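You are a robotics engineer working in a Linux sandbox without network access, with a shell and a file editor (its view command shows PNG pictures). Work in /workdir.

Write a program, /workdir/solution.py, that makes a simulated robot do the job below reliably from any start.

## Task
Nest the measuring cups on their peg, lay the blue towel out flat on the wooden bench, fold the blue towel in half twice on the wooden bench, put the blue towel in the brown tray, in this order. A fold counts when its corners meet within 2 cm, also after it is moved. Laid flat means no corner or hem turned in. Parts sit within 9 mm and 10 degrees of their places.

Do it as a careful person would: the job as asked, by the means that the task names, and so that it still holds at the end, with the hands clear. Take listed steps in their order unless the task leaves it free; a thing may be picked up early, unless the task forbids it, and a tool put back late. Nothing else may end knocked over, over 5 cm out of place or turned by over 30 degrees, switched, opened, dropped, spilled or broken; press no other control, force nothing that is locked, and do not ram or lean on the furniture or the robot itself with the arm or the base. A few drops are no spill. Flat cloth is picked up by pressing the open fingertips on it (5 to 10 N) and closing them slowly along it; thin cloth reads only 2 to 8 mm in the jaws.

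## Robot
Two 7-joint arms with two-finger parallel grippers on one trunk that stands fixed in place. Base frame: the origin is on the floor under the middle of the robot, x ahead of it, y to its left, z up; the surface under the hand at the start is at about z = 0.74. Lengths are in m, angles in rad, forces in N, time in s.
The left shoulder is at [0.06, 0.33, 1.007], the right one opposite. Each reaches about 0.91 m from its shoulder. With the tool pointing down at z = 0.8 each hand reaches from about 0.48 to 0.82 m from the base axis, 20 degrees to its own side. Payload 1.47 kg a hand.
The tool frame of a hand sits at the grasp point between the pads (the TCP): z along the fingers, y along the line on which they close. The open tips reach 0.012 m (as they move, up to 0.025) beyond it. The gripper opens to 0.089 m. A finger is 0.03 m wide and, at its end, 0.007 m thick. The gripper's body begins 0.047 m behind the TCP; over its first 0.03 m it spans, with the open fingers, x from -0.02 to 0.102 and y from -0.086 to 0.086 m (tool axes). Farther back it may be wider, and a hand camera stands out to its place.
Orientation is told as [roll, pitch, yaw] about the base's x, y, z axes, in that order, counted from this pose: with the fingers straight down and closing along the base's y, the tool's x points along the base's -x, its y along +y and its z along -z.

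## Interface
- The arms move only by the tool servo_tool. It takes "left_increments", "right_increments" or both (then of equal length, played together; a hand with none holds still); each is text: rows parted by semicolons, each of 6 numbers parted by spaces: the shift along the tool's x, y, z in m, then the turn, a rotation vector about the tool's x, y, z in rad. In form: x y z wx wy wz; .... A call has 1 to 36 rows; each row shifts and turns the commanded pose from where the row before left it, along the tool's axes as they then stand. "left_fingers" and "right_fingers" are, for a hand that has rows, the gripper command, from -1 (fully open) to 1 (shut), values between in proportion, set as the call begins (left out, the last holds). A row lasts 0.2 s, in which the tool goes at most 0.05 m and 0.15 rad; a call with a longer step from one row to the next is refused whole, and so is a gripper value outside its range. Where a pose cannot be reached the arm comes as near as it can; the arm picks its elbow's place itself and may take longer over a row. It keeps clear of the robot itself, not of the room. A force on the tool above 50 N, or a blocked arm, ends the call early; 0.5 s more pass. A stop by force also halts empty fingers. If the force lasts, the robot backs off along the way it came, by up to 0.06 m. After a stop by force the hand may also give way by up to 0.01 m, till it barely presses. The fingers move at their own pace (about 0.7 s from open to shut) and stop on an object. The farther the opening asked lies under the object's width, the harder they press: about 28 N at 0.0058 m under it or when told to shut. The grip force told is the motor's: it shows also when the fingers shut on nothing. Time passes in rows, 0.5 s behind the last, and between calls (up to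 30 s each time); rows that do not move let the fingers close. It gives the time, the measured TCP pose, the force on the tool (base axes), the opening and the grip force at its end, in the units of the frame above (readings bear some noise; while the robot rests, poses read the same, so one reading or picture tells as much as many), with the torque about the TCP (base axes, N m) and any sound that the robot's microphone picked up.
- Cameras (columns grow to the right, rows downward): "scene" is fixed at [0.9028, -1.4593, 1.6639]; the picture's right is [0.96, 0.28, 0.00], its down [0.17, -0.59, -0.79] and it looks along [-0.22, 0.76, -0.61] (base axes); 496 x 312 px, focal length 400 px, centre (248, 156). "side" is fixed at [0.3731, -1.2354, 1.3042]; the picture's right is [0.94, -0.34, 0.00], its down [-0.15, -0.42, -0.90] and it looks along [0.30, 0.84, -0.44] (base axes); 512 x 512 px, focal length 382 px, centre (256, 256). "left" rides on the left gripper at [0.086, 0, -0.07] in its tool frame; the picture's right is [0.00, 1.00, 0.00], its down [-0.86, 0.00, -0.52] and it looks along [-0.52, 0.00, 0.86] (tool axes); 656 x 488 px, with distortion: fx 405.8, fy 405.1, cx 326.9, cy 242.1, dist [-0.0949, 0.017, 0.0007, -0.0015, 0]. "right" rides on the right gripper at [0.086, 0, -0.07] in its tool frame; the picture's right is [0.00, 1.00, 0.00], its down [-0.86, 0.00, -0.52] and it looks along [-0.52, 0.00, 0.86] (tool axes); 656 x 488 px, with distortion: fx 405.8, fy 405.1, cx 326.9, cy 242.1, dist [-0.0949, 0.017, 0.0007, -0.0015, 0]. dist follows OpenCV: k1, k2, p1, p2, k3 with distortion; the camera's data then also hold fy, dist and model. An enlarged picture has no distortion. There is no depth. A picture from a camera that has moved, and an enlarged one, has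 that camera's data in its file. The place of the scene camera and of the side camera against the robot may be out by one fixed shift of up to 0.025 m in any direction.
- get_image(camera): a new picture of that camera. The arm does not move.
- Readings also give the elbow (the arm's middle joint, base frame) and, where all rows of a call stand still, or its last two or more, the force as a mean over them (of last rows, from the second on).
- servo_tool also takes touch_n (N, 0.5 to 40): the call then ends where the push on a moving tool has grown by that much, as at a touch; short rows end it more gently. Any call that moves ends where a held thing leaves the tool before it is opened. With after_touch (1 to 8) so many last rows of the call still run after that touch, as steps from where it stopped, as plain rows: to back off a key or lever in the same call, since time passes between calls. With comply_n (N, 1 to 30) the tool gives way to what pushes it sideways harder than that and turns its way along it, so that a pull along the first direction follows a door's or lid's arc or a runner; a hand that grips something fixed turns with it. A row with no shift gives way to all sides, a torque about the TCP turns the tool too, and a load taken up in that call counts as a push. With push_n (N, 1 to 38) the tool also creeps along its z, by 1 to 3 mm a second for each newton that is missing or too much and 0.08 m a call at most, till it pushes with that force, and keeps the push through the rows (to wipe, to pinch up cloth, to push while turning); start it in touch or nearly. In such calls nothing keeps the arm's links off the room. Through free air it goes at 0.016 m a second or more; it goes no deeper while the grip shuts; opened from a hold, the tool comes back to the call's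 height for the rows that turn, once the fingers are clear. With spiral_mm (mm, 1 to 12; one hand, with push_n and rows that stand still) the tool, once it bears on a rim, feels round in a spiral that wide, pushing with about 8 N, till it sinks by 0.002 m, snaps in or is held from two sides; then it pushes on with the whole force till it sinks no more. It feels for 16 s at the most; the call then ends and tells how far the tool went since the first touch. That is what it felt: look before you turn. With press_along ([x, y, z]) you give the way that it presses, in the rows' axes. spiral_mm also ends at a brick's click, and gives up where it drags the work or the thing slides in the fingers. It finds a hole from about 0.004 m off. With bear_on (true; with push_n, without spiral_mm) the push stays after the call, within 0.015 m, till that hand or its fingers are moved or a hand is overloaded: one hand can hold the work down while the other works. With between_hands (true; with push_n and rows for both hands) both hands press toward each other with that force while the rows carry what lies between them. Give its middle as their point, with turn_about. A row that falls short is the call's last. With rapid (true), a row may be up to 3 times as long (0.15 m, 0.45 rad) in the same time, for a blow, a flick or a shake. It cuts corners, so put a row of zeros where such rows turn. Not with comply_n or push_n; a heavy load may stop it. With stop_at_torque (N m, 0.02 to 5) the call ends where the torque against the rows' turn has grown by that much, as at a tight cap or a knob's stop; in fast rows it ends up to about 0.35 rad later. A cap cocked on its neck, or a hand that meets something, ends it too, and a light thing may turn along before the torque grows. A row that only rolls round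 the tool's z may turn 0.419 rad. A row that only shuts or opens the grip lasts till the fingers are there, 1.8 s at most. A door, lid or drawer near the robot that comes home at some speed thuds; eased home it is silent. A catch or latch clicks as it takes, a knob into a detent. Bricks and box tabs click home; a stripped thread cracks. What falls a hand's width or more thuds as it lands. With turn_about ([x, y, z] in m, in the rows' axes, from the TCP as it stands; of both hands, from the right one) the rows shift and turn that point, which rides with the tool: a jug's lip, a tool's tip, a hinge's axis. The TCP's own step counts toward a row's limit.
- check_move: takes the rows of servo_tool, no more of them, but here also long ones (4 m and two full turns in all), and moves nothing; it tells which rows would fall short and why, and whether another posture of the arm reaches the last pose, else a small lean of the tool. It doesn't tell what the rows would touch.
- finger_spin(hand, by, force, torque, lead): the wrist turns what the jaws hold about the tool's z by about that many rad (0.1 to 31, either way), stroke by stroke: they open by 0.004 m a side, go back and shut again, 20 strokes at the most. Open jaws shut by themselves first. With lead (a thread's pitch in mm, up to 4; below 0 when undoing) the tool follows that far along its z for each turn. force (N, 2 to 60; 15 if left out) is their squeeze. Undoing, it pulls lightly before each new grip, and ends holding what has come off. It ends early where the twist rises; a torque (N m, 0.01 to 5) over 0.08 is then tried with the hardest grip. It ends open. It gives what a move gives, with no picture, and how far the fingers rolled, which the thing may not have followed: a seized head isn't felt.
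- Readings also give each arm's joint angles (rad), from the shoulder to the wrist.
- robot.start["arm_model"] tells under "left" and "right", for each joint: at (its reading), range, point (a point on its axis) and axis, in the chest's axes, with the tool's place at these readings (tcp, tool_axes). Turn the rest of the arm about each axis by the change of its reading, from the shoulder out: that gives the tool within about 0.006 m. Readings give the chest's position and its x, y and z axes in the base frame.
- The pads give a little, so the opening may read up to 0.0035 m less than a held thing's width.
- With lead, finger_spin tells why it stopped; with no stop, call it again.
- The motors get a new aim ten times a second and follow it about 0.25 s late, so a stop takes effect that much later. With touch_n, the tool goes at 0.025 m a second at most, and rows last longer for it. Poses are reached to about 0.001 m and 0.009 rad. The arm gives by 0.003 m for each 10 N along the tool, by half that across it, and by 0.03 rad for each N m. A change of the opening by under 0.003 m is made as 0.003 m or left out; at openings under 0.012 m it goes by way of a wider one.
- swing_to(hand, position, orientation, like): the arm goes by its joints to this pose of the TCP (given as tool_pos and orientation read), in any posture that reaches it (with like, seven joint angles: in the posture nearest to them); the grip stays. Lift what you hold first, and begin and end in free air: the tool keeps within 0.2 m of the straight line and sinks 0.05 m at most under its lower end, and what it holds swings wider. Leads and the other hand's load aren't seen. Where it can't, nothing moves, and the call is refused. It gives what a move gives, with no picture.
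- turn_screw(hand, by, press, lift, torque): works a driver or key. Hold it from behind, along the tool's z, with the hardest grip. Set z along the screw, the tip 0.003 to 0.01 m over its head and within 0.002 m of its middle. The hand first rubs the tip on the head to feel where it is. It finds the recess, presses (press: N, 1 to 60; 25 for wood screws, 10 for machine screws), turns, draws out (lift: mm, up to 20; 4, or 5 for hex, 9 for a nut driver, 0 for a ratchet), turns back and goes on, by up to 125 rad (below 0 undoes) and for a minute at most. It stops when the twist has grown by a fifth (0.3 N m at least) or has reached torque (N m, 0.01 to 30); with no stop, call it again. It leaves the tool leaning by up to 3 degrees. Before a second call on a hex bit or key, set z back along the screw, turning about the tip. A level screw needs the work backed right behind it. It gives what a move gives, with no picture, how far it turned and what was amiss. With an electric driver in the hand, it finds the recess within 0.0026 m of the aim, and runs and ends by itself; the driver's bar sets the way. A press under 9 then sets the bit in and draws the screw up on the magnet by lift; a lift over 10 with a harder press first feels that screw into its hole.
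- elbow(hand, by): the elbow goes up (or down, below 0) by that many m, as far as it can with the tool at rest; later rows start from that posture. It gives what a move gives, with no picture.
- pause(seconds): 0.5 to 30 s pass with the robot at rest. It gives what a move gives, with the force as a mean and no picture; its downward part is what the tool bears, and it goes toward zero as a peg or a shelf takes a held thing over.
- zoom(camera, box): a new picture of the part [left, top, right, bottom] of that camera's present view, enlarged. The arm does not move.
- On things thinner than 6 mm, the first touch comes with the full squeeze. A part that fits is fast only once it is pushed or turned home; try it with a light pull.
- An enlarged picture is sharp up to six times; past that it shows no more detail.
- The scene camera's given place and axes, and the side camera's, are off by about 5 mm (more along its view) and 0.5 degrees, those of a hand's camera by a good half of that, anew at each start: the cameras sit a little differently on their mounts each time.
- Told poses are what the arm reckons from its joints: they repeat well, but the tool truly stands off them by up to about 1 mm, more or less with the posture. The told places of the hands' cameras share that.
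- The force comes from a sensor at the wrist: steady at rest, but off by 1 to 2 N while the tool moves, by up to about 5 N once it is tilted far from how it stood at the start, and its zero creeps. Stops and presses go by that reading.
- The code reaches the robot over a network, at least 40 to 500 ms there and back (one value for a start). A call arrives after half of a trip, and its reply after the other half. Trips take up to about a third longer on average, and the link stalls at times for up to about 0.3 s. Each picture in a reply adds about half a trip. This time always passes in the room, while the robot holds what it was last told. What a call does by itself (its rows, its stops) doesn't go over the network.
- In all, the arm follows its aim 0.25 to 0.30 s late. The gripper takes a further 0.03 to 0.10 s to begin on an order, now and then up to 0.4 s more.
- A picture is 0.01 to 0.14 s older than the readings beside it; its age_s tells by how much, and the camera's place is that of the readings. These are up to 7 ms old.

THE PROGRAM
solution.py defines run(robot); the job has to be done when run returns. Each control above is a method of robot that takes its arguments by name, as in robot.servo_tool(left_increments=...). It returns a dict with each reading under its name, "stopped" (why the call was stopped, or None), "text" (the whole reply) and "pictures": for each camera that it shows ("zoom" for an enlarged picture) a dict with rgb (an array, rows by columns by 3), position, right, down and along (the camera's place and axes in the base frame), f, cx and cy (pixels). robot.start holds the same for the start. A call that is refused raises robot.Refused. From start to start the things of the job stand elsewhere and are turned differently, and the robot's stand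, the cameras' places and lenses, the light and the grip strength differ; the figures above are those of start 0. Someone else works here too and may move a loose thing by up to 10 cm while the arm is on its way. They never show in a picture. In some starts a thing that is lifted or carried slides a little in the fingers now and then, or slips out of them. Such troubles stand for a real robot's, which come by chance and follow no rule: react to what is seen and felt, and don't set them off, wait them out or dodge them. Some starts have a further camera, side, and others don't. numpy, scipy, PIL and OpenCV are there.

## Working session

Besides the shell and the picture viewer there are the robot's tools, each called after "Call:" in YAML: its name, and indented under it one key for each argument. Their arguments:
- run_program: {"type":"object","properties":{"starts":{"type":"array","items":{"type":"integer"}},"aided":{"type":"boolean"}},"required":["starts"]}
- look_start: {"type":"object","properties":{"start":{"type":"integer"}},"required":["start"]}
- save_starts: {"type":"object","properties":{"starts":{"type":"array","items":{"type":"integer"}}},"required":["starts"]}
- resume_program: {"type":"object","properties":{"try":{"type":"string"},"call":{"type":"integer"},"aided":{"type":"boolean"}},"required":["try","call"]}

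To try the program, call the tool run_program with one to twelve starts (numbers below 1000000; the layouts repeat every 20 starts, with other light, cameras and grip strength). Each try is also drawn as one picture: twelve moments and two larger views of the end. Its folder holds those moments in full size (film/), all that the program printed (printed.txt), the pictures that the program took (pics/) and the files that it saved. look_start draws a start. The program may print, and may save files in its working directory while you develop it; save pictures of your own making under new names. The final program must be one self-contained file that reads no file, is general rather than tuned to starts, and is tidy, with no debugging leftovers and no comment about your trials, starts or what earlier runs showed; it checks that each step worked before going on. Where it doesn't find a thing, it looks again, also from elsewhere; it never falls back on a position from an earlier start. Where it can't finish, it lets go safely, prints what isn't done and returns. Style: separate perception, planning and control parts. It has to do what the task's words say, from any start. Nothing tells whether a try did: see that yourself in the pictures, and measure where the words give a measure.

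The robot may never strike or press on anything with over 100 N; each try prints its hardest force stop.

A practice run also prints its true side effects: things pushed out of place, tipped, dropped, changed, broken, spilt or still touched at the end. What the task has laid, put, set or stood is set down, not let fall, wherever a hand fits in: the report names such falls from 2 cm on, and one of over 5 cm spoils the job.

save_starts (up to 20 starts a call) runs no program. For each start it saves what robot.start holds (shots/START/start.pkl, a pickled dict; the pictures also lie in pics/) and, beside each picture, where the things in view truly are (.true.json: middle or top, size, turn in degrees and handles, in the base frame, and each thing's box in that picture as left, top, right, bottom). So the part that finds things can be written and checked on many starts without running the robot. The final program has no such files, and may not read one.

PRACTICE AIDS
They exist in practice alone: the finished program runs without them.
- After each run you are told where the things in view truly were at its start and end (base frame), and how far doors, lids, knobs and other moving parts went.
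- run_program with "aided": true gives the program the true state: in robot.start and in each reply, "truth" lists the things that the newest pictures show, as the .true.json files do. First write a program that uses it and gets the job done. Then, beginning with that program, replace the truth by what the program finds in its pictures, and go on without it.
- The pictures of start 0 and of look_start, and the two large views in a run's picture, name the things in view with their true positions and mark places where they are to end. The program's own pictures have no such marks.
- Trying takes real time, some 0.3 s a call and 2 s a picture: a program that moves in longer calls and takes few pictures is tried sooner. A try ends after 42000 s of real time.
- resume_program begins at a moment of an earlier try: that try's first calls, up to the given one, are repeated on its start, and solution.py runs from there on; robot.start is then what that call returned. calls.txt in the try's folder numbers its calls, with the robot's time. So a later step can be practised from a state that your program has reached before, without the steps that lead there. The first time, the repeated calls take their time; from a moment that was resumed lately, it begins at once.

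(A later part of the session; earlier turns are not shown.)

```bash
cd /workdir && cat src/44_plan_towel.py && cat src/37_towel.py
```

```text
# ----------------------------------------------------------------------------
# Planning: the towel
# ----------------------------------------------------------------------------
PINCH = 0.046  # the jaws gather so much cloth
FLAP = 0.022  # and so much is left beyond them at an edge
INSET = 0.02  # the jaws' middle lies so far from the cloth's edge at their side
HANG = 0.52  # the height from which the towel hangs clear of the bench
STAND_FRONT = 0.16  # between the robot's stand and the bench is a gap, into which cloth can hang
LANE = 0.4  # the width that the towel and the hands need between the tray and the cups
SHUT_TIPS = np.array([0.0, 0.0, tip_reach(0.0)])


class Scene:
    """What stands around the towel, and the free lane between the tray and the cups."""

    def __init__(self, edge, tray, board, cups):
        self.edge, self.board, self.cups = edge, board, cups
        self.parts = [part for cup in cups for part in cup.parts()]
        self.beside = np.concatenate([board.border()] + [(part[::3, None] + circle(0.015, 0.0, count=4)).reshape(-1, 3)[:, :2]
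                                                         for part in self.parts])
        self.note_tray(tray)

    def note_tray(self, tray):
        """Keeps the tray's place, and lays out the lane and in it the bed on which the towel is to lie."""
        self.tray, self.obstacles = tray, np.r_[tray.border(), self.beside]
        right, left = tray.corners()[:, 1].max(), self.beside[:, 1].min()
        self.lane, self.lane_width = (left + right) / 2, left - right
        self.bed = self.place(Rectangle((self.edge + 0.04 + TOWEL_LENGTH / 2, self.lane + 0.04), 0.0,
                                        (TOWEL_LENGTH + 0.04, TOWEL_WIDTH)), np.linspace(-0.1, 0.1, 9))
        self.over_gap = self.in_lane(max(-0.05, STAND_FRONT + 0.018 - self.edge))

    def in_lane(self, distance):
        """The point of the bed's middle line that lies so far from the bench's edge."""
        return self.bed.at([(self.edge - self.bed.middle[0]) / self.bed.axes[0, 0] + distance, 0.0])

    def may_be_cloth(self, xy):
        return (xy[..., 0] > self.edge) & (self.board.gap(xy) > 0.004)

    def floor(self, xy):
        """The height over the bench of what bears the cloth at this point."""
        return TRAY_FLOOR * (self.tray.gap(xy) < 0) + BOARD_THICK * (self.board.gap(xy) < 0)

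    def room(self, points):
        """The least gap between these points and the tray's rim, the board and the cups."""
        rim = np.maximum(np.abs(self.tray.gap(points) + 0.003) - 0.006, points[:, 2] - BENCH_Z - TRAY_HEIGHT)
        board = np.maximum(self.board.gap(points), points[:, 2] - BENCH_Z - BOARD_THICK)
        return min(gaps.min() for gaps in [rim, board] + [cup_gap(cup, points) - 0.01 for cup in self.cups])

    def place(self, wish, angles):
        """The rectangle to the left or right of the wished one, at one of these headings, that has room around it."""
        def cost(place):
            room = place.gap(self.obstacles).min()
            return (8 * max(0.035 - room, 0) + 20 * max(0.012 - room, 0)
                    + 0.2 * (abs(place.middle[1] - wish.middle[1]) + abs(place.angle - wish.angle)))

        return min((Rectangle(wish.middle + [0.0, shift], angle, wish.size)
                    for shift, angle in product(np.arange(-0.15, 0.15, 0.005), angles)), key=cost)


def overhead(model, target, distance=0.58):
    """A viewpoint over a point of the bench from which the picture runs along the lane."""
    across = np.array([0.0, -model.side])
    for lean in np.arange(0.0, 0.9, 0.1):
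        axes = tool_axes(heading(-across), 0.37 * across + lean * direction(model.azimuth(target)))
        pose = viewpoint(axes, at_height(target, BENCH_Z), distance * (1 - 0.15 * lean))
        if model.strain(pose) < 0.95:
            break
    return pose


def tips_pose(xy, height, camera, lean=(0.0, 0.0), opening=0.0):
    """The pose with the middle of the fingertips so high over a point of the bench and the camera to that side."""
    axes = tool_axes(heading(-np.asarray(camera)), lean)
    return Pose(at_height(xy, BENCH_Z + height) - tip_reach(opening) * axes[:, 2], axes)


def holding_pose(model, xy, height, camera, lean=np.zeros(2)):
    """The like pose of shut fingertips, which leans in or out from the wished lean as reach demands."""
    outward = direction(model.azimuth(xy))
    near = np.linalg.norm(xy - 0.25 * lean - model.shoulder[:2]) < 0.32 and height < 0.26
    for more in np.linspace(0.0, -0.6, 13) if near else np.linspace(0.0, 1.0, 21):
        pose = tips_pose(xy, height, camera, lean + more * outward)
        if model.strain(pose, wrist=False) < 0.96:
            break
    return pose


class ClothHold:
    """A spot at which the cloth is gathered into a ridge that runs on along, toward the other hand.

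    The cloth lies inward of the ridge. At a corner, depth is the length of the corner's other edge.
    """

    def __init__(self, spot, along, inward, depth=0.0):
        self.spot, self.along, self.inward, self.depth = spot, along, inward, depth

    def pads(self):
        """Points under both fingertips."""
        return self.spot + box((-0.008, 0.008), (-0.025, 0.025), (0,))[:, :2] @ [self.along, self.inward]


class Pinch:
    """A hand's grip on a hold, with its camera along the ridge (side 1) or against it (-1)."""

    def __init__(self, hand, hold, side, opening=PINCH, lean=np.zeros(2), height=0.0):
        self.hand, self.hold, self.side, self.opening, self.lean = hand, hold, side, opening, np.linalg.norm(lean)
        self.pose = tips_pose(hold.spot, height + 0.015 * self.lean, side * hold.along, lean, opening)

    def carried(self, model, xy, height, along, lean=np.zeros(2)):
        """The hand's pose when it holds the cloth there, with the ridge at this heading."""
        return holding_pose(model, np.asarray(xy), height, self.side * direction(along), lean)

    def face(self):
        """1 if the cloth must trail away from the robot to lie with the same face up as it was pinched, else -1."""
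        return SIDE[self.hand] * np.sign(self.hold.inward @ normal(self.hold.along))


def corner_hold(place, along, inward, depth):
    return ClothHold(place + (FLAP + PINCH / 2) * inward + INSET * along, along, inward, depth)


def edge_holds(run, sense, farthest):
    """Holds on a traced outline, each with its drawback: the longer and straighter the way to it, the better."""
    for distance in np.arange(farthest, 0.17, -0.03):
        end = np.argmax(np.linalg.norm(run[:-8] - run[0], axis=1) > distance)
        if end:
            bend = np.abs((run[:end + 8] - run[0]) @ normal(unit(run[end] - run[0]))).max()
            along = unit(run[end - 12] - run[end + 7])
            inward = -sense * normal(along)
            yield 12 * max(bend - 0.008, 0.0) - distance, ClothHold(run[end] + (FLAP + PINCH / 2) * inward, along, inward)


def hold_pairs(towel):
    """The pairs of holds by which the towel may be spread, each with its drawback, the most promising first.

    Two corners of a hem lay it flat. A corner and a spot on one of its edges bring the other edge to light.
    """
    pairs = []
    for pair in (towel.quad.hems() if towel.is_spread else []) + list(hem_pairs(towel.corners)):
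        gaps = [corner.gap for corner in pair]
        deeper = np.clip(1.5 * (max(gaps) - 0.016), 0.0, 0.022)
        pairs.append((8 * sum(gaps) - 1.0,
                      [corner_hold(corner.at(deeper, 0.0), corner.along, corner.inward, TOWEL_LENGTH) for corner in pair]))
    for corner in towel.corners:
        for run, sense in towel.traces(corner.place):
            on_hem = (run[20] - run[0]) @ (corner.along - corner.inward) > 0
            first = (corner_hold(corner.place, corner.along, corner.inward, TOWEL_LENGTH) if on_hem else
                     corner_hold(corner.place, corner.inward, corner.along, TOWEL_WIDTH))
            pairs += [(drawback + 0.35 * on_hem + 8 * corner.gap, [first, second])
                      for drawback, second in edge_holds(run, sense, 0.3 if on_hem else 0.27)]
    for rank, (point, _) in enumerate(towel.tips[:5]):
        for run, sense in towel.traces(point):
            along = unit(run[25] - run[0])
            first = ClothHold(point + 0.025 * along + 0.035 * sense * normal(along), along, sense * normal(along))
            pairs += [(drawback + 0.8 + 0.05 * rank, [first, second]) for drawback, second in edge_holds(run, sense, 0.3)]
    off_cloth = [sum(1 - towel.covers(hold.pads()).mean() for hold in pair) for _, pair in pairs]
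    return sorted(((drawback + 1.5 * off, pair) for (drawback, pair), off in zip(pairs, off_cloth)), key=lambda entry: entry[0])


def pinches(model, hand, scene, hold):
    """The ways in which a hand can take a hold, the easiest first."""
    outward, options = hold.along * np.sign(hold.along @ direction(model.azimuth(hold.spot))), []
    for side in (1, -1):
        for lean in (0.0, 0.07, 0.15, -0.15, 0.3, -0.3):
            pinch = Pinch(hand, hold, side, PINCH, lean * outward, scene.floor(hold.spot))
            strain = model.strain(pinch.pose)
            if strain < 0.99:
                tips = pinch.pose.apply([[0, 0.03, 0], [0, -0.03, 0]])
                points = pinch.pose.moved(0.004 * UP).apply(hand_points(PINCH))
                if scene.room(points) > 0.002 and tips[:, 0].min() > scene.edge - 0.005:
                    options.append((max(strain, 0.6) + 2 * abs(lean), pinch))
                break
    return [pinch for _, pinch in sorted(options, key=lambda option: option[0])]


def station(models, pair, xy, height, span, across, lean=np.zeros(2)):
    """Poses for two hands that hold an edge straight across a point, the left hand at that heading from it."""
    return {pinch.hand: pinch.carried(models[pinch.hand], xy + SIDE[pinch.hand] * span / 2 * direction(across), height,
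                                      heading(-SIDE[pinch.hand] * direction(across)), lean) for pinch in pair}


def trails_away(pair):
    """1 if the cloth is to trail from the hands away from the robot, -1 if toward it."""
    return 1 if is_hem(pair) or sum(pinch.face() * (1 + pinch.hold.depth) for pinch in pair) > 0 else -1


def is_hem(pair):
    return all(pinch.hold.depth for pinch in pair)


def plan_bed(scene, pair, span):
    """Where the cloth is laid; if one corner is held, so that both hands reach the edge which comes to light."""
    if is_hem(pair):
        return Rectangle(scene.bed.middle, scene.bed.angle, (TOWEL_LENGTH, TOWEL_WIDTH))
    angle = float(np.clip(3 * scene.lane - 0.05, -0.45, -0.15)) * (pair[1].hold.depth > 0)
    depth = min(max([TOWEL_WIDTH] + [pinch.hold.depth for pinch in pair]), 0.38)
    return scene.place(Rectangle((0.335 + 0.45 * depth, scene.lane), angle, (depth, span + 0.1)), [angle])


def plan_hoist(models, scene, pair):
    """Poses by which two pinches are lifted and brought across the lane with no twist in the edge; None if too tight."""
    left, right = (pinch.hold.spot for pinch in pair)
    middle, span, across = (left + right) / 2, np.linalg.norm(left - right), heading(left - right)
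    goal = np.array([0.55 if trails_away(pair) > 0 else 0.38, scene.bed.middle[1]])
    swing = wrap(heading(scene.bed.axes[1]) - across)
    stations, wrists = [{pinch.hand: pinch.pose for pinch in pair}], []
    for share, rise in ((0.0, 0.22), (0.3, 0.45), (0.65, 0.75), (1.0, 1.0)):
        line = direction(across + share * swing) * (span - share * max(span - 0.26, 0.0))
        stations.append({})
        for pinch in pair:
            side, along = SIDE[pinch.hand], heading(pinch.hold.along)
            along += share * (swing + wrap(heading(side * (right - left)) - along))
            stations[-1][pinch.hand] = pinch.carried(models[pinch.hand], middle + share * (goal - middle) + side * line / 2,
                                                     rise * HANG, along)
    for poses in stations:
        if clearance(models, poses) < 0.012 or max(models[hand].strain(poses[hand]) for hand in HANDS) > 1.0:
            return None
        wrists.append([models[hand].posture(poses[hand])[6] for hand in HANDS])
    return stations[1:] if np.abs(np.diff(wrists, axis=0)).max() < np.pi else None


def plan_pair(models, scene, holds):
    """Pinches for the left and the right hand on two holds and the poses by which they lift them; or None."""
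    for left, right in sorted((holds, holds[::-1]), key=lambda pair: pair[1].spot[1] - pair[0].spot[1]):
        if left.spot[1] > right.spot[1] - 0.08:
            for pair in product(pinches(models["left"], "left", scene, left), pinches(models["right"], "right", scene, right)):
                lift = plan_hoist(models, scene, pair)
                if lift:
                    return pair, lift
    return None


def plan_spread(models, scene, towel, missed, wish):
    """The best plan for a pair of holds, or None. Pinches that lean or lie where others have missed are less sure.

    The wish is for the "near" hem, for the "far" one, which turns the towel over, or for an "edge", which turns it round.
    """
    best, least = None, np.inf
    for drawback, holds in hold_pairs(towel)[:30]:
        drawback += 1.5 * (wish == "edge" and all(hold.depth for hold in holds))
        drawback += 0.5 * sum(np.linalg.norm(hold.spot - spot) < 0.025 for hold in holds for spot in missed)
        plan = drawback < least and plan_pair(models, scene, holds)
        if plan:
            far = sum(pinch.face() for pinch in plan[0]) < 0
            cost = drawback + sum(pinch.lean for pinch in plan[0]) + 0.5 * (is_hem(plan[0]) and far != (wish == "far"))
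            if cost < least:
                best, least = plan, cost
    if best: best[0][0].cost = least  # DBG
    return best


def plan_laying(models, pair, span, bed, start, end, lean=np.zeros(2)):
    """Poses by which hanging cloth is laid down in a bed; it first touches at a flat slant."""
    drop, across = bed.size[0] - FLAP - PINCH / 2, heading(bed.axes[1])
    for start in np.linspace(start, bed.middle, 12):
        stations = [station(models, pair, start + along * (end - start), height, span, across, along ** 3 * lean)
                    for along, height in ((0.0, HANG - 0.03), (0.06, drop), (0.3, 0.8 * drop), (0.7, 0.35 * drop), (1.0, 0.03))]
        if all(models[hand].strain(poses[hand], wrist=False) < 1.0 for poses in stations[:3] for hand in HANDS):
            break
    return stations


def plan_smoothing(models, scene, quad, far):
    """For each hand, the pose in which it presses its corner of the far or the near hem, and how it draws it from there.

    The far hem is drawn till the whole towel is on the bench; the near one is only set square.
    """
    way = unit(quad.middles[3] - quad.middles[1])
    hem, outward = (quad.middles[3], way) if far else (quad.middles[1], -way)
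    pull = scene.edge + 0.04 + TOWEL_LENGTH - hem[0] if far else 0.005
    moves = {}
    for hand, k in zip(HANDS, (0, 3) if far else (1, 2)):
        aside = SIDE[hand] * normal(way)
        spot = quad.corners[k] - (0.01 + max(quad.gaps[k] - 0.018, 0.0)) * (outward + 1.2 * aside)
        shift = hem + pull * outward + min(TOWEL_WIDTH, quad.sides[1 + 2 * far] + 0.04) / 2 * aside - quad.corners[k]
        end = holding_pose(models[hand], spot + shift, 0.0, -aside)
        moves[hand] = (end.moved(at_height(-shift, 0.0)), at_height(outward + 0.6 * aside, 0.0), at_height(shift, 0.0))
    return moves


def plan_trail(scene):
    """Points and heights along which one hand draws the hanging towel out in the lane."""
    return [(np.array([x, scene.lane]), height) for x, height in ((0.3, 0.56), (0.33, 0.5), (0.48, 0.36), (0.72, 0.05))]


def plan_doubling(models, scene, pair, span, drop, end):
    """Poses by which doubled cloth is let down into the gap and drawn over the bench's edge, which wipes its ends flat."""
    way, square = scene.bed.axes[0], np.pi / 2
    return [station(models, pair, point, height, span, across, -lean * way) for point, height, across, lean in (
        (scene.over_gap, drop + 0.04, square, 0.45), (scene.over_gap, 0.05, square, 0.45),
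        (scene.in_lane(0.05), 0.04, square, 0.4), (scene.in_lane(end - 0.03), 0.03, square + scene.bed.angle, 0.35),
        (scene.in_lane(end), 0.014, square + scene.bed.angle, 0.35))]


def plan_drag(spot, way, tray):
    """Points, heights and headings by which the folded towel is turned and drawn, fold first, over the rim into the tray."""
    into, pivot = -tray.axes[1], spot - 0.12 * way
    path = [(pivot + 0.12 * direction(angle), 0.035, angle)
            for angle in heading(way) + np.linspace(0.0, wrap(heading(into) - heading(way)), 7)[1:]]
    start, end = path[-1][0], tray.middle + (TOWEL_WIDTH / 4 - 0.02) * into
    lead, t = np.linalg.norm(end - start) / 3 * into, np.linspace(0, 1, 11)[1:, None]
    points = np.hstack([(1 - t) ** 3, 3 * t * (1 - t) ** 2, 3 * t * t * (1 - t), t ** 3]) @ [start, start + 0.3 * lead, end - 1.6 * lead, end]
    path += [(point, 0.0, heading(into)) for point in points]
    past_rim = [tray.size[1] / 2 - tray.local(point)[1] for point, _, _ in path]
    heights = np.interp(past_rim, (-0.14, -0.06, 0.03, 0.12, past_rim[-1]), (0.035, 0.085, 0.085, 0.045, 0.024))
    return [(point, height, angle) for (point, _, angle), height in zip(path, heights)]


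def plan_shove(model, tray, by):
    """Poses of the open fingertips before the tray's right wall and after they have pushed it so far to the left."""
    way = np.sign(by) * tray.axes[1]
    touch = tray.at([0.0, 0.003 - tray.size[1] / 2]) - 0.018 * way
    ways = [[tips_pose(xy, 0.017, side * way, opening=FULL_OPENING) for xy in (touch - 0.02 * way, touch + [0.0, by])]
            for side in (1, -1)]
    return min(ways, key=lambda poses: max(model.strain(pose) for pose in poses))


# ----------------------------------------------------------------------------
# Perception: the towel
# ----------------------------------------------------------------------------
TOWEL_LENGTH, TOWEL_WIDTH, CLOTH_Z = 0.45, 0.336, BENCH_Z + 0.002
BLUE, PALE, BARE = range(3)
# The stripes run along the short edges; these are the bands on both sides of each of the two hems.
HEM_BANDS = {"blue": [(-0.015, 0.0, BARE), (0.0, 0.019, BLUE), (0.019, 0.041, PALE), (0.041, 0.063, PALE)],
             "white": [(-0.015, 0.0, BARE), (0.0, 0.021, PALE), (0.021, 0.0435, BLUE), (0.0435, 0.064, PALE)]}
SURE = 0.72  # the score from which a corner counts as recognised


class Corner:
    """A corner of the towel, with the ways along its long edge and along its hem, and how well it shows.

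    Its place is where the two edges would meet; gap tells how much of the tip is curled or turned in.
    """

    def __init__(self, place, inward, along, hem=None, score=0.0, gap=0.0):
        self.place, self.inward, self.along, self.hem, self.score, self.gap = place, inward, along, hem, score, gap

    def at(self, inward, along):
        return self.place + inward * self.inward + along * self.along


@lru_cache(maxsize=None)
def corner_patches(hem):
    """The patches of one colour along both edges of a corner, short of its tip, as (points, colour)."""
    def patch(inward, along):
        return np.dstack(np.meshgrid(np.linspace(*inward, 4), np.linspace(*along, 4))).reshape(-1, 2)

    patches = [(patch((near + 0.003, far - 0.003), along), colour) for near, far, colour in HEM_BANDS[hem]
               for along in ((0.04, 0.06), (0.07, 0.095))]
    patches += [(patch((0.047, 0.06), (0.002, 0.016)), PALE), (patch((0.035, 0.06), (-0.012, -0.002)), BARE),
                (patch((-0.012, 0.025), (-0.015, -0.006)), BARE)]
    return np.array([points for points, _ in patches]), np.array([colour for _, colour in patches])


class TowelMap:
    """The towel seen from above: the colours of the bench's cells and the towel's outline among them."""

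    def __init__(self, views, scene):
        self.grid, self.views = Grid(0.002, (0.16, -0.76), (1.04, 0.5)), views
        blue, pale, count = self.grid.likeness(views, CLOTH_Z, ("blue",), ("white", "grey"))
        self.seen, possible = count > 0, scene.may_be_cloth(self.grid.xy)
        blue, pale = blue * possible, pale * possible
        self.colours = np.dstack([blue, pale, np.clip(self.seen - blue - pale, 0, 1)]).astype(np.float32)
        cloth = cv2.morphologyEx((blue + pale > 0.5).astype(np.uint8), cv2.MORPH_OPEN, np.ones((3, 3), np.uint8))
        _, labels = cv2.connectedComponents(cloth)
        stripes = np.bincount(labels.ravel(), ((blue > 0.6) & (cloth > 0)).ravel())
        self.found = stripes.max() * self.grid.step ** 2 > 0.0008
        self.mask = np.zeros_like(cloth)
        if self.found:
            contour = max(cv2.findContours((labels == stripes.argmax()).astype(np.uint8), cv2.RETR_EXTERNAL,
                                           cv2.CHAIN_APPROX_NONE)[0], key=len)
            cv2.fillPoly(self.mask, [contour], 1)
            self.outline = self.grid.points(contour[:, 0])
            self.points = self.grid.xy[self.mask > 0]
            self.middle, self.area = self.points.mean(0), len(self.points) * self.grid.step ** 2
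            self.is_spread = self.area > 0.85 * TOWEL_LENGTH * TOWEL_WIDTH

    def colours_at(self, points):
        cells = self.grid.cells(points)
        return sample(self.colours, cells.reshape(len(cells), -1, 2)).reshape(cells.shape[:-1] + (3,))

    def gap_to(self, point):
        return float(np.linalg.norm(self.outline - point, axis=1).min())

    def covers(self, points):
        """For each point, from 0 to 1, whether it lies on the towel."""
        return sample(self.mask.astype(np.float32), self.grid.cells(points)[None])[0]

    def chord(self, start, end):
        """The length of the cloth on the line through two points."""
        way = unit(end - start)
        return 0.001 * float(self.covers(start + np.arange(-0.04, (end - start) @ way + 0.04, 0.001)[:, None] * way).sum())

    @cached_property
    def tips(self):
        """The points at which the outline juts out, the sharpest first, each with the way into the cloth."""
        radius, tips = 0.025, []
        near = [self.points[np.linalg.norm(self.points - point, axis=1) < radius] for point in self.outline[::2]]
        shares = np.array([len(points) for points in near]) * self.grid.step ** 2 / (np.pi * radius ** 2)
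        for k in np.argsort(shares):
            point = self.outline[2 * k]
            if shares[k] < 0.46 and all(np.linalg.norm(point - other) > radius for other, _ in tips):
                tips.append((point, unit(near[k].mean(0) - point)))
        return tips

    def match_corner(self, guess, hem, reach, twist):
        """The corner with this hem that shows best within reach and twist of a guess."""
        patches, colours = corner_patches(hem)
        shifts = np.dstack(np.meshgrid(*[np.linspace(-reach, reach, 7)] * 2)).reshape(-1, 2)
        frames = np.array([[guess.inward, guess.along] @ turn(-angle * UP)[:2, :2]
                           for angle in np.linspace(-twist, twist, 11)])
        points = guess.place + shifts[:, None, None, None] + (patches @ frames[:, None])
        shown = self.colours_at(points.reshape((-1,) + points.shape[2:])).mean(2)[:, np.arange(len(colours)), colours]
        best = (shown.mean(1) + 0.3 * shown.min(1)).argmax()
        place = guess.place + shifts[best // len(frames)]
        return Corner(place, *frames[best % len(frames)], hem, float(shown[best].min()), self.gap_to(place))

    @cached_property
    def corners(self):
        """The corners that are recognised at the tips of the outline, the best first."""
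        found, corners = [], []
        for point, way in self.tips:
            edges = unit(way + normal(way)), unit(way - normal(way))
            for order, hem in product((1, -1), HEM_BANDS):
                corner = Corner(point - 0.006 * way, *edges[::order])
                for reach, twist in ((0.024, 0.55), (0.008, 0.12), (0.003, 0.04)):
                    corner = self.match_corner(corner, hem, reach, twist)
                found.append(corner)
        for corner in sorted(found, key=lambda corner: 8 * corner.gap - corner.score):
            sure = corner.score > (SURE if corner.gap < 0.018 else 0.93) and corner.gap < 0.026
            if sure and all(np.linalg.norm(corner.place - other.place) > 0.035 for other in corners):
                corners.append(corner)
        return corners

    def traces(self, point):
        """The outline from near a point on, in both senses, each with 1 if the cloth lies to its left, else -1."""
        run = np.roll(self.outline, -np.linalg.norm(self.outline - point, axis=1).argmin(), 0)
        sense = np.sign(cv2.contourArea(run.astype(np.float32), oriented=True))
        return (run, sense), (run[::-1], -sense)

    @cached_property
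    def quad(self):
        return Quad(self)

    def hidden(self):
        """The points of the outline beyond which the views show nothing."""
        beside = cv2.dilate((~self.seen).astype(np.uint8), np.ones((9, 9), np.uint8))
        return self.grid.xy[(beside > 0) & (self.mask > 0)]


class Quad:
    """The four straight edges that fit the towel's outline.

    The corners are the far left, near left, near right and far right one; the sides left, near, right and far.
    """

    def __init__(self, towel):
        middle, size, angle = cv2.minAreaRect(towel.outline.astype(np.float32))
        turns = int(np.round(angle / 90))
        frame = Rectangle(middle, np.radians(angle - 90 * turns), np.roll(size, turns))
        local, lines = frame.local(towel.outline), []
        for axis, sign in ((0, 1), (1, 1), (0, -1), (1, -1)):
            edge = (np.abs(local[:, 1 - axis]) < 0.42 * frame.size[1 - axis]) & (sign * local[:, axis] > 0)
            points = towel.outline[edge] if edge.sum() > 5 else towel.outline
            line = cv2.fitLine(points.astype(np.float32), cv2.DIST_L1, 0, 1e-4, 1e-3).ravel()
            out = normal(line[:2]) * np.sign(sign * normal(line[:2]) @ frame.axes[axis])
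            lines.append(np.r_[out, out @ line[2:] + towel.grid.step / 2])
        pairs = np.stack([lines, np.roll(lines, -1, 0)], 1)
        self.corners = np.array([np.linalg.lstsq(pair[:, :2], pair[:, 2], rcond=None)[0] for pair in pairs])
        self.sides = np.linalg.norm(self.corners - np.roll(self.corners, -1, 0), axis=1)
        self.middles = (self.corners + np.roll(self.corners, -1, 0)) / 2
        self.gaps = np.array([towel.gap_to(corner) for corner in self.corners])
        self.lengths = [towel.chord(*ends) for ends in np.linspace(self.corners[[0, 1]], self.corners[[3, 2]], 12)[1:-1]]
        self.widths = [towel.chord(*ends) for ends in np.linspace(self.corners[[0, 3]], self.corners[[1, 2]], 12)[1:-1]]

    def matches(self, length, width, under, over, gap):
        """Whether it is a full rectangle of this length (outward from the robot) and width, with no corner missing."""
        errors = np.r_[np.subtract(self.lengths, length), np.subtract(self.widths, width)]
        return -under < errors.min() and errors.max() < over and self.gaps.max() < gap

    def is_flat(self, slack=0.0):
        return self.matches(TOWEL_LENGTH, TOWEL_WIDTH, 0.011 + 2 * slack, 0.02, 0.012 + slack)

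    def is_half(self, slack=0.0):
        return self.matches(TOWEL_LENGTH / 2, TOWEL_WIDTH, 0.01 + slack, 0.015 + slack, 0.013 + slack)

    def is_quarter(self, slack=0.0, turned=False):
        sides = (TOWEL_WIDTH / 2, TOWEL_LENGTH / 2)[::-1 if turned else 1]
        return self.matches(*sides, 0.01 + slack, 0.016 + slack, 0.0125 + slack)

    def has_far_hem(self):
        return abs(self.sides[3] - TOWEL_WIDTH) < 0.06 and min(self.sides[[0, 2]]) > 0.27 and max(self.gaps[[0, 3]]) < 0.06

    def hems(self):
        """The pairs of corners at the ends of those sides that are as long as a hem, the neatest first."""
        pairs = []
        for k in np.flatnonzero(np.abs(self.sides - TOWEL_WIDTH) < 0.03):
            ends = [(k, k - 1, (k + 1) % 4), ((k + 1) % 4, (k + 2) % 4, k)]
            pairs.append([Corner(self.corners[at], *(unit(self.corners[other] - self.corners[at]) for other in others),
                                 "any", 1.0, self.gaps[at]) for at, *others in ends])
        return sorted((pair for pair in pairs if max(corner.gap for corner in pair) < 0.045),
                      key=lambda pair: sum(corner.gap for corner in pair))


def hem_pairs(corners):
    """The pairs of corners that may be the two ends of one hem."""
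    for first, second in combinations(corners, 2):
        apart = second.place - first.place
        facing = min(first.along @ unit(apart), -second.along @ unit(apart)) > 0.8 and np.linalg.norm(apart) > 0.24
        clear = min(first.score, second.score) > 0.92 and max(first.gap, second.gap) < 0.008
        if first.hem == second.hem and np.linalg.norm(apart) < TOWEL_WIDTH + 0.015 and (facing or clear):
            yield first, second


def stripes_area(view, place):
    """The area of the towel's blue stripes that a view shows within a rectangle of the bench."""
    grid = Grid(0.005, place.middle - 0.3, place.middle + 0.3)
    blue, _ = grid.likeness([view], CLOTH_Z, ("blue",))
    return float(((blue > 0.6) & (place.gap(grid.xy) < 0)).sum()) * grid.step ** 2
```

```bash
cd /workdir && cat src/00_head.py src/50_control.py src/35_bench.py
```

```text
"""Nest the measuring cups, lay the towel flat, fold it twice and put it in the tray."""
from functools import cached_property, lru_cache
from itertools import combinations, product

import cv2
import numpy as np
from scipy.spatial.transform import Rotation

HANDS = ("left", "right")
SIDE = {"left": 1.0, "right": -1.0}
OTHER = {"left": "right", "right": "left"}
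UP = np.array([0.0, 0.0, 1.0])
BENCH_Z = 0.74

# ----------------------------------------------------------------------------
# Geometry
# ----------------------------------------------------------------------------
FINGERS_DOWN = np.diag([-1.0, 1.0, -1.0])


def unit(v):
    v = np.asarray(v, float)
    return v / max(np.linalg.norm(v), 1e-12)


def wrap(angle):
    return (angle + np.pi) % (2 * np.pi) - np.pi


def heading(v):
    return float(np.arctan2(v[1], v[0]))


def direction(angle):
    return np.array([np.cos(angle), np.sin(angle)])


def normal(v):
    """The plane vector turned a quarter turn counterclockwise."""
    return np.array([-v[1], v[0]])


def at_height(xy, z):
    return np.array([xy[0], xy[1], z])


def turn(vector):
    return cv2.Rodrigues(np.asarray(vector, float))[0]


def turn_vector(matrix):
    return Rotation.from_matrix(matrix).as_rotvec()


def tool_axes(yaw, lean=(0.0, 0.0)):
    """Fingers down at this yaw, then swung toward the plane vector lean by its length (rad)."""
    return turn([lean[1], -lean[0], 0.0]) @ turn([0.0, 0.0, yaw]) @ FINGERS_DOWN


class Pose:
    """A place and axes (the columns of a rotation); a * b is b, given in the frame a."""

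    def __init__(self, place=(0.0, 0.0, 0.0), axes=np.eye(3)):
        self.place, self.axes = np.array(place, float), np.array(axes, float)

    def __mul__(self, other):
        return Pose(self.apply(other.place), self.axes @ other.axes)

    def apply(self, points):
        return np.asarray(points) @ self.axes.T + self.place

    def inverse(self):
        return Pose(-self.place @ self.axes, self.axes.T)

    def moved(self, shift, twist=(0.0, 0.0, 0.0)):
        """Shifted and turned along the axes of the frame it is given in."""
        return Pose(self.place + shift, turn(twist) @ self.axes)

    def offset_from(self, other):
        """The shift and twist by which the other pose is moved onto this one."""
        return np.r_[self.place - other.place, turn_vector(self.axes @ other.axes.T)]

    def toward(self, other, share):
        return self.moved(*(share * other.offset_from(self)).reshape(2, 3))

    def angle_to(self, other):
        return float(np.linalg.norm(turn_vector(self.axes.T @ other.axes)))

    def distance_to(self, other):
        return float(np.linalg.norm(self.place - other.place))


def circle(radius, z, x=0.0, count=64):
    angles = np.arange(count) * 2 * np.pi / count
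    return np.c_[x + radius * np.cos(angles), radius * np.sin(angles), np.full(count, z)]


def box(xs, ys, zs):
    return np.array([[x, y, z] for x in xs for y in ys for z in zs], float)


# ----------------------------------------------------------------------------
# The hand, in its tool frame
# ----------------------------------------------------------------------------
FULL_OPENING = 0.0888
ARM_RADIUS = 0.06
BALL = np.r_[circle(1.08, 0.0, count=8), circle(0.76, 0.76, count=8), circle(0.76, -0.76, count=8), [UP, -UP]]
HAND_BALLS = np.array([[0.086, 0, -0.07, 0.032]] + [[0, side * 0.03, z, radius] for side in (1, -1) for z, radius in
                                                    ((-0.015, 0.03), (-0.075, 0.042), (-0.125, 0.042))])
CAMERA = Pose([0.0863, 0.0, -0.0704], turn([0, -0.5434, 0]) @ turn([0, 0, np.pi / 2]))


def tip_reach(opening):
    """How far the fingertips stand beyond the TCP; they swing on links as they close."""
    return float(np.interp(opening, [0.0, 0.02, 0.05, 0.07, FULL_OPENING], [0.0275, 0.027, 0.024, 0.0195, 0.0125]))


def finger_parts(opening):
    """The two fingers with their links, each as the corner points of a convex body."""
    tip, pad = tip_reach(opening), opening / 2
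    finger = np.r_[box((-0.016, 0.016), (pad, pad + 0.009), (tip + 0.001,)),
                   box((-0.017, 0.017), (pad, pad + 0.013), (tip - 0.04,))]
    link = box((-0.019, 0.019), (pad - 0.002, pad + 0.035), (tip - 0.038, tip - 0.075))
    return [part * [1, side, 1] for part in (finger, link) for side in (1, -1)]


def hand_parts(opening):
    """The fingers, the gripper's body and the camera with its stalk."""
    return finger_parts(opening) + [box((-0.04, 0.04), (-0.066, 0.066), (-0.06, -0.15)),
                                    np.r_[box((0.066, 0.106), (-0.022, 0.022), (-0.052, -0.088)),
                                          box((0.03,), (-0.01, 0.01), (-0.115, -0.13))]]


# ----------------------------------------------------------------------------
# Control: arms and cameras
# ----------------------------------------------------------------------------
class Arms:
    """Moves the hands along paths given in the base frame.

    Rows count from the commanded pose, which is not told; aim is its estimate from the rows sent and the poses read.
    """

    ROW_SHIFT, ROW_TURN, ROWS = 0.048, 0.145, 36

    def __init__(self, robot):
        self.robot = robot
        self.state = robot.start
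        self.model = {hand: Kinematics(robot.start, hand) for hand in HANDS}
        self.aim = {hand: self.pose(hand) for hand in HANDS}

    def pose(self, hand):
        axes = Rotation.from_euler("xyz", self.state[hand + "_orientation"]).as_matrix() @ FINGERS_DOWN
        return Pose(self.state[hand + "_tool_pos"], axes)

    def place(self, hand):
        return np.array(self.state[hand + "_tool_pos"])

    def joints(self, hand):
        return np.array(self.state[hand + "_joint angles"])

    def force(self, hand):
        return np.array(self.state[hand + "_contact_force"])

    def opening(self, hand):
        return self.state[hand + "_opening"]

    def is_at(self, hand, pose):
        return self.pose(hand).distance_to(pose) < 0.006 and self.pose(hand).angle_to(pose) < 0.035

    def _servo(self, rows, openings, options):
        arguments = dict(options)
        for hand, hand_rows in rows.items():
            arguments[hand + "_increments"] = "; ".join(" ".join(f"{v:.6f}" for v in row) for row in hand_rows)
            if hand in openings:
                arguments[hand + "_fingers"] = float(np.clip(1 - 2 * openings[hand] / FULL_OPENING, -1, 1))
        self.state = self.robot.servo_tool(**arguments)
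        for hand, hand_rows in rows.items():
            for row in hand_rows:
                self.aim[hand] = self.aim[hand] * Pose(row[:3], turn(row[3:]))
            diverted = self.state["stopped"] or "push_n" in options or hand + " hand out of reach" in self.state["text"]
            on_course = not diverted and self.is_at(hand, self.aim[hand])
            self.aim[hand] = self.aim[hand].toward(self.pose(hand), 0.6 if on_course else 1.0)
        return not self.state["stopped"]

    def follow(self, paths, speed=0.24, openings=None, **options):
        """Runs the hands together through their lists of poses; False if the robot stopped early."""
        poses = {hand: self.aim[hand] for hand in paths}
        rows = {hand: [] for hand in paths}
        row_shift, row_turn = min(0.2 * speed, self.ROW_SHIFT), min(0.03 + speed, self.ROW_TURN)
        for goals in zip(*paths.values()):
            legs = {hand: (goal.place - poses[hand].place, turn_vector(poses[hand].axes.T @ goal.axes))
                    for hand, goal in zip(paths, goals)}
            count = max(max(np.linalg.norm(shift) / row_shift, np.linalg.norm(twist) / row_turn)
                        for shift, twist in legs.values())
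            count = max(1, int(np.ceil(count - 1e-6)))
            for (hand, (shift, twist)), goal in zip(legs.items(), goals):
                for k in range(count):
                    axes = poses[hand].axes @ turn(twist * k / count)
                    rows[hand].append(np.r_[axes.T @ shift, twist] / count)
                poses[hand] = goal
        total = len(next(iter(rows.values())))
        return all(self._servo({hand: r[first:first + self.ROWS] for hand, r in rows.items()}, openings or {}, options)
                   for first in range(0, total, self.ROWS))

    def move(self, hand, pose, opening=None, **options):
        """A straight move of one hand."""
        return self.follow({hand: [pose]}, openings=None if opening is None else {hand: opening}, **options)

    def shift(self, shifts, **options):
        """Shifts each hand by its vector, keeping its axes."""
        return self.follow({hand: [self.aim[hand].moved(by)] for hand, by in shifts.items()}, **options)

    def lift(self, hands, height=0.9):
        """Takes these hands straight up till they are clear of all that stands on the bench."""
        lifts = {hand: (height - self.place(hand)[2]) * UP for hand in hands if self.place(hand)[2] < height - 0.01}
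        if lifts:
            self.shift(lifts)

    def grip(self, openings, rows=1, **options):
        """Sets the fingers while the hands stand still."""
        return self._servo({hand: [np.zeros(6)] * rows for hand in openings}, openings, options)

    def pause(self, seconds):
        self.state = self.robot.pause(seconds=seconds)

    def travel(self, goals, openings=None, speed=0.24):
        """Takes the hands through free air to their poses; True if all arrive."""
        paths = {hand: self.model[hand].route(self.joints(hand), self.aim[hand], goal) for hand, goal in goals.items()}
        self.follow(paths, speed=speed, openings=openings)
        return all(self.is_at(hand, goal) for hand, goal in goals.items())

    def untwist(self, hand):
        """Lifts an empty hand well clear and lets the arm swing back into its natural posture."""
        model = self.model[hand]
        azimuth = SIDE[hand] * max(SIDE[hand] * model.azimuth(self.place(hand)), 0.0)
        pose = Pose(at_height(model.shoulder[:2] + 0.45 * direction(azimuth), 1.05), tool_axes(azimuth + np.pi))
        self.lift([hand], 0.97)
        try:
            self.state = self.robot.swing_to(hand=hand, position=pose.place.tolist(), like=model.posture(pose).tolist(),
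                                             orientation=[0.0, 0.0, float(wrap(azimuth + np.pi))])
        except self.robot.Refused:
            return
        self.aim[hand] = self.pose(hand)

    def reach(self, goals, openings=None):
        """Takes empty hands through free air to their poses, untwisting an arm where that is needed."""
        for again in (False, True):
            for hand, goal in goals.items():
                if not self.is_at(hand, goal) and (again or self.model[hand].is_twisted(self.joints(hand))):
                    self.untwist(hand)
            steps = plan_turns(self.model, {hand: self.joints(hand) for hand in HANDS}, self.aim, goals)
            if steps is None:
                log('  NO WAY', {h: g.place for h, g in goals.items()})  # DBG
                break
            if all(self.travel(step, openings) for step in steps):
                return True
        return False


class Eyes:
    """Takes pictures with the hands' cameras and keeps what is known about each camera."""

    def __init__(self, arms):
        self.arms, self.mounts, self.wood = arms, {}, {}
        self.tool_in_camera = {hand: told_pose(arms.state["pictures"][hand]).inverse() * arms.pose(hand) for hand in HANDS}

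    def shoot(self, hand):
        """A raw picture, with the hand's pose and the parts of the robot that may show in it."""
        picture = self.arms.robot.get_image(camera=hand)["pictures"][hand]
        tool, other = told_pose(picture) * self.tool_in_camera[hand], OTHER[hand]
        hiding = [tool.apply(part) for part in finger_parts(self.arms.opening(hand))]
        hiding += [self.arms.pose(other).apply(part) for part in hand_parts(self.arms.opening(other))]
        balls = self.arms.model[other].balls(self.arms.joints(other))
        hiding += [ball + ARM_RADIUS * BALL for ball in balls]
        ahead = [part for part in hiding if ((part - picture["position"]) @ picture["along"]).min() > 0.01]
        return picture, tool, ahead

    def calibrate(self, hand, shots):
        """Finds a camera's mount and colour cast from shots with open fingers; gives their views."""
        self.mounts[hand] = Mount([shot[0] for shot in shots], [shot[1] for shot in shots])
        self.wood[hand] = np.median([View(picture, hiding=hiding).wood for picture, _, hiding in shots], 0)
        return [self.view(hand, shot) for shot in shots]

    def view(self, hand, shot):
        view = View(shot[0], self.mounts[hand].pose, self.wood[hand], shot[2])
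        view.tool = shot[1]
        return view

    def look(self, hand):
        return self.view(hand, self.shoot(hand))

    def overview(self):
        return View(self.arms.robot.get_image(camera="scene")["pictures"]["scene"])

    def seek(self, hand, find, places):
        """Looks from over one place after the other till find makes out its thing in the views; None if it never does."""
        views = []
        for place in places:
            self.arms.reach({hand: overhead(self.arms.model[hand], np.asarray(place))}, {hand: FULL_OPENING})
            views.append(self.look(hand))
            thing = find(views)
            if thing:
                return thing
        return None


# ----------------------------------------------------------------------------
# Perception: the bench from above
# ----------------------------------------------------------------------------
BOARD_SIZE, TRAY_SIZE, TRAY_HEIGHT, TRAY_FLOOR = (0.36, 0.23), (0.29, 0.225), 0.035, 0.006


class Grid:
    """A level map of the bench: rows run along x and columns along y."""

    def __init__(self, step, low=(0.1, -0.8), high=(1.1, 0.75)):
        self.step, self.low = step, np.array(low)
        self.xy = np.dstack(np.meshgrid(*(np.arange(a, b, step) for a, b in zip(low, high)), indexing="ij"))

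    def cells(self, xy):
        """Plane points as (column, row)."""
        return ((np.asarray(xy)[..., :2] - self.low) / self.step)[..., ::-1]

    def points(self, cells):
        return np.asarray(cells, float)[..., ::-1] * self.step + self.low

    def likeness(self, views, z, *colours):
        """For each group of colours, the mean likeness of the cells at this height; then how many views show them."""
        points = np.dstack([self.xy, np.full(self.xy.shape[:2], z)])
        sums, count = np.zeros((len(colours),) + points.shape[:2], np.float32), np.zeros(points.shape[:2], np.float32)
        for view in views:
            pixels = view.project(points)
            shown = view.shows(pixels) & ((points - view.pose.place) @ view.pose.axes[:, 2] > 0.05)
            sums += [sample(view.likeness(*names), pixels) * shown for names in colours]
            count += shown
        return (*(sums / np.maximum(count, 1)), count)


class Rectangle:
    """A rectangle in the plane: its middle, the heading of its first side, and the lengths of both."""

    def __init__(self, middle, angle, size):
        self.middle, self.angle, self.size = np.array(middle[:2], float), float(angle), np.array(size, float)
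        self.axes = np.array([direction(angle), normal(direction(angle))])

    def local(self, points):
        return (np.asarray(points)[..., :2] - self.middle) @ self.axes.T

    def at(self, local):
        return self.middle + np.asarray(local) @ self.axes

    def corners(self):
        return self.at(np.array([[1, 1], [-1, 1], [-1, -1], [1, -1]]) * self.size / 2)

    def border(self):
        return np.linspace(self.corners(), np.roll(self.corners(), 1, 0), 12, endpoint=False).reshape(-1, 2)

    def gap(self, points):
        """How far each point lies outside; below zero inside."""
        beyond = np.abs(self.local(points)) - self.size / 2
        return np.linalg.norm(np.maximum(beyond, 0), axis=-1) + np.minimum(beyond.max(-1), 0)


def best_rectangle(grid, worth, size, angles):
    """The rectangle of this size that holds the most worth, and its mean worth."""
    best, side = (None, -np.inf), int(np.hypot(*worth.shape))
    for angle in angles:
        frame = Rectangle(grid.xy.mean((0, 1)), angle, size)
        to_cells = np.c_[frame.axes.T[::-1], grid.cells(frame.at(np.full(2, -side / 2 * grid.step)))]
        turned = cv2.warpAffine(worth.astype(np.float32), to_cells, (side, side), flags=cv2.INTER_LINEAR | cv2.WARP_INVERSE_MAP)
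        _, mean, _, cell = cv2.minMaxLoc(cv2.blur(turned, tuple(int(length / grid.step / 2) * 2 + 1 for length in size)))
        if mean > best[1]:
            best = Rectangle(frame.at((np.array(cell) - side / 2) * grid.step), angle, size), mean
    return best


def find_rectangle(views, colours, z, size):
    """A flat thing of known colours and size on the bench, or None."""
    grid = Grid(0.005)
    own, wood, count = grid.likeness(views, z, colours, ("wood",))
    bare = cv2.morphologyEx((wood > 0.7).astype(np.uint8), cv2.MORPH_OPEN, np.ones((7, 7), np.uint8))
    bench = cv2.fillConvexPoly(bare.copy(), cv2.convexHull(cv2.findNonZero(bare)), 1) if bare.any() else bare
    worth = np.where(bench, own - 0.3 - 0.7 * wood, -0.5) * (count > 0)
    coarse, mean = best_rectangle(grid, worth, size, np.arange(-np.pi / 2, np.pi / 2, 0.1))
    if mean < 0.08:
        return None
    grid = Grid(0.002, coarse.middle - 0.24, coarse.middle + 0.24)
    own, count = grid.likeness(views, z, colours)
    near = np.abs(coarse.gap(grid.xy)) < 0.03
    return best_rectangle(grid, (own - 0.5) * (count > 0) * near + 0.5 * (coarse.gap(grid.xy) <= -0.03), size,
                          coarse.angle + np.arange(-0.08, 0.09, 0.01))[0]


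def find_board(views):
    return find_rectangle(views, ("grey", "white"), BENCH_Z + BOARD_THICK, BOARD_SIZE)


def find_tray(views):
    return find_rectangle(views, ("brown",), BENCH_Z + TRAY_HEIGHT, TRAY_SIZE)


def find_bench_edge(views):
    """How far ahead of the robot the bench begins."""
    grid = Grid(0.003, (0.12, -0.6), (0.42, 0.4))
    wood, count = grid.likeness(views, BENCH_Z, ("wood",))
    share = (wood > 0.6).sum(1) / np.maximum((count > 0).sum(1), 1)
    step = [share[row:row + 6].min() - share[row - 6:row].mean() for row in range(6, len(share) - 6)]
    return float(grid.xy[6 + np.argmax(step), 0, 0])
```

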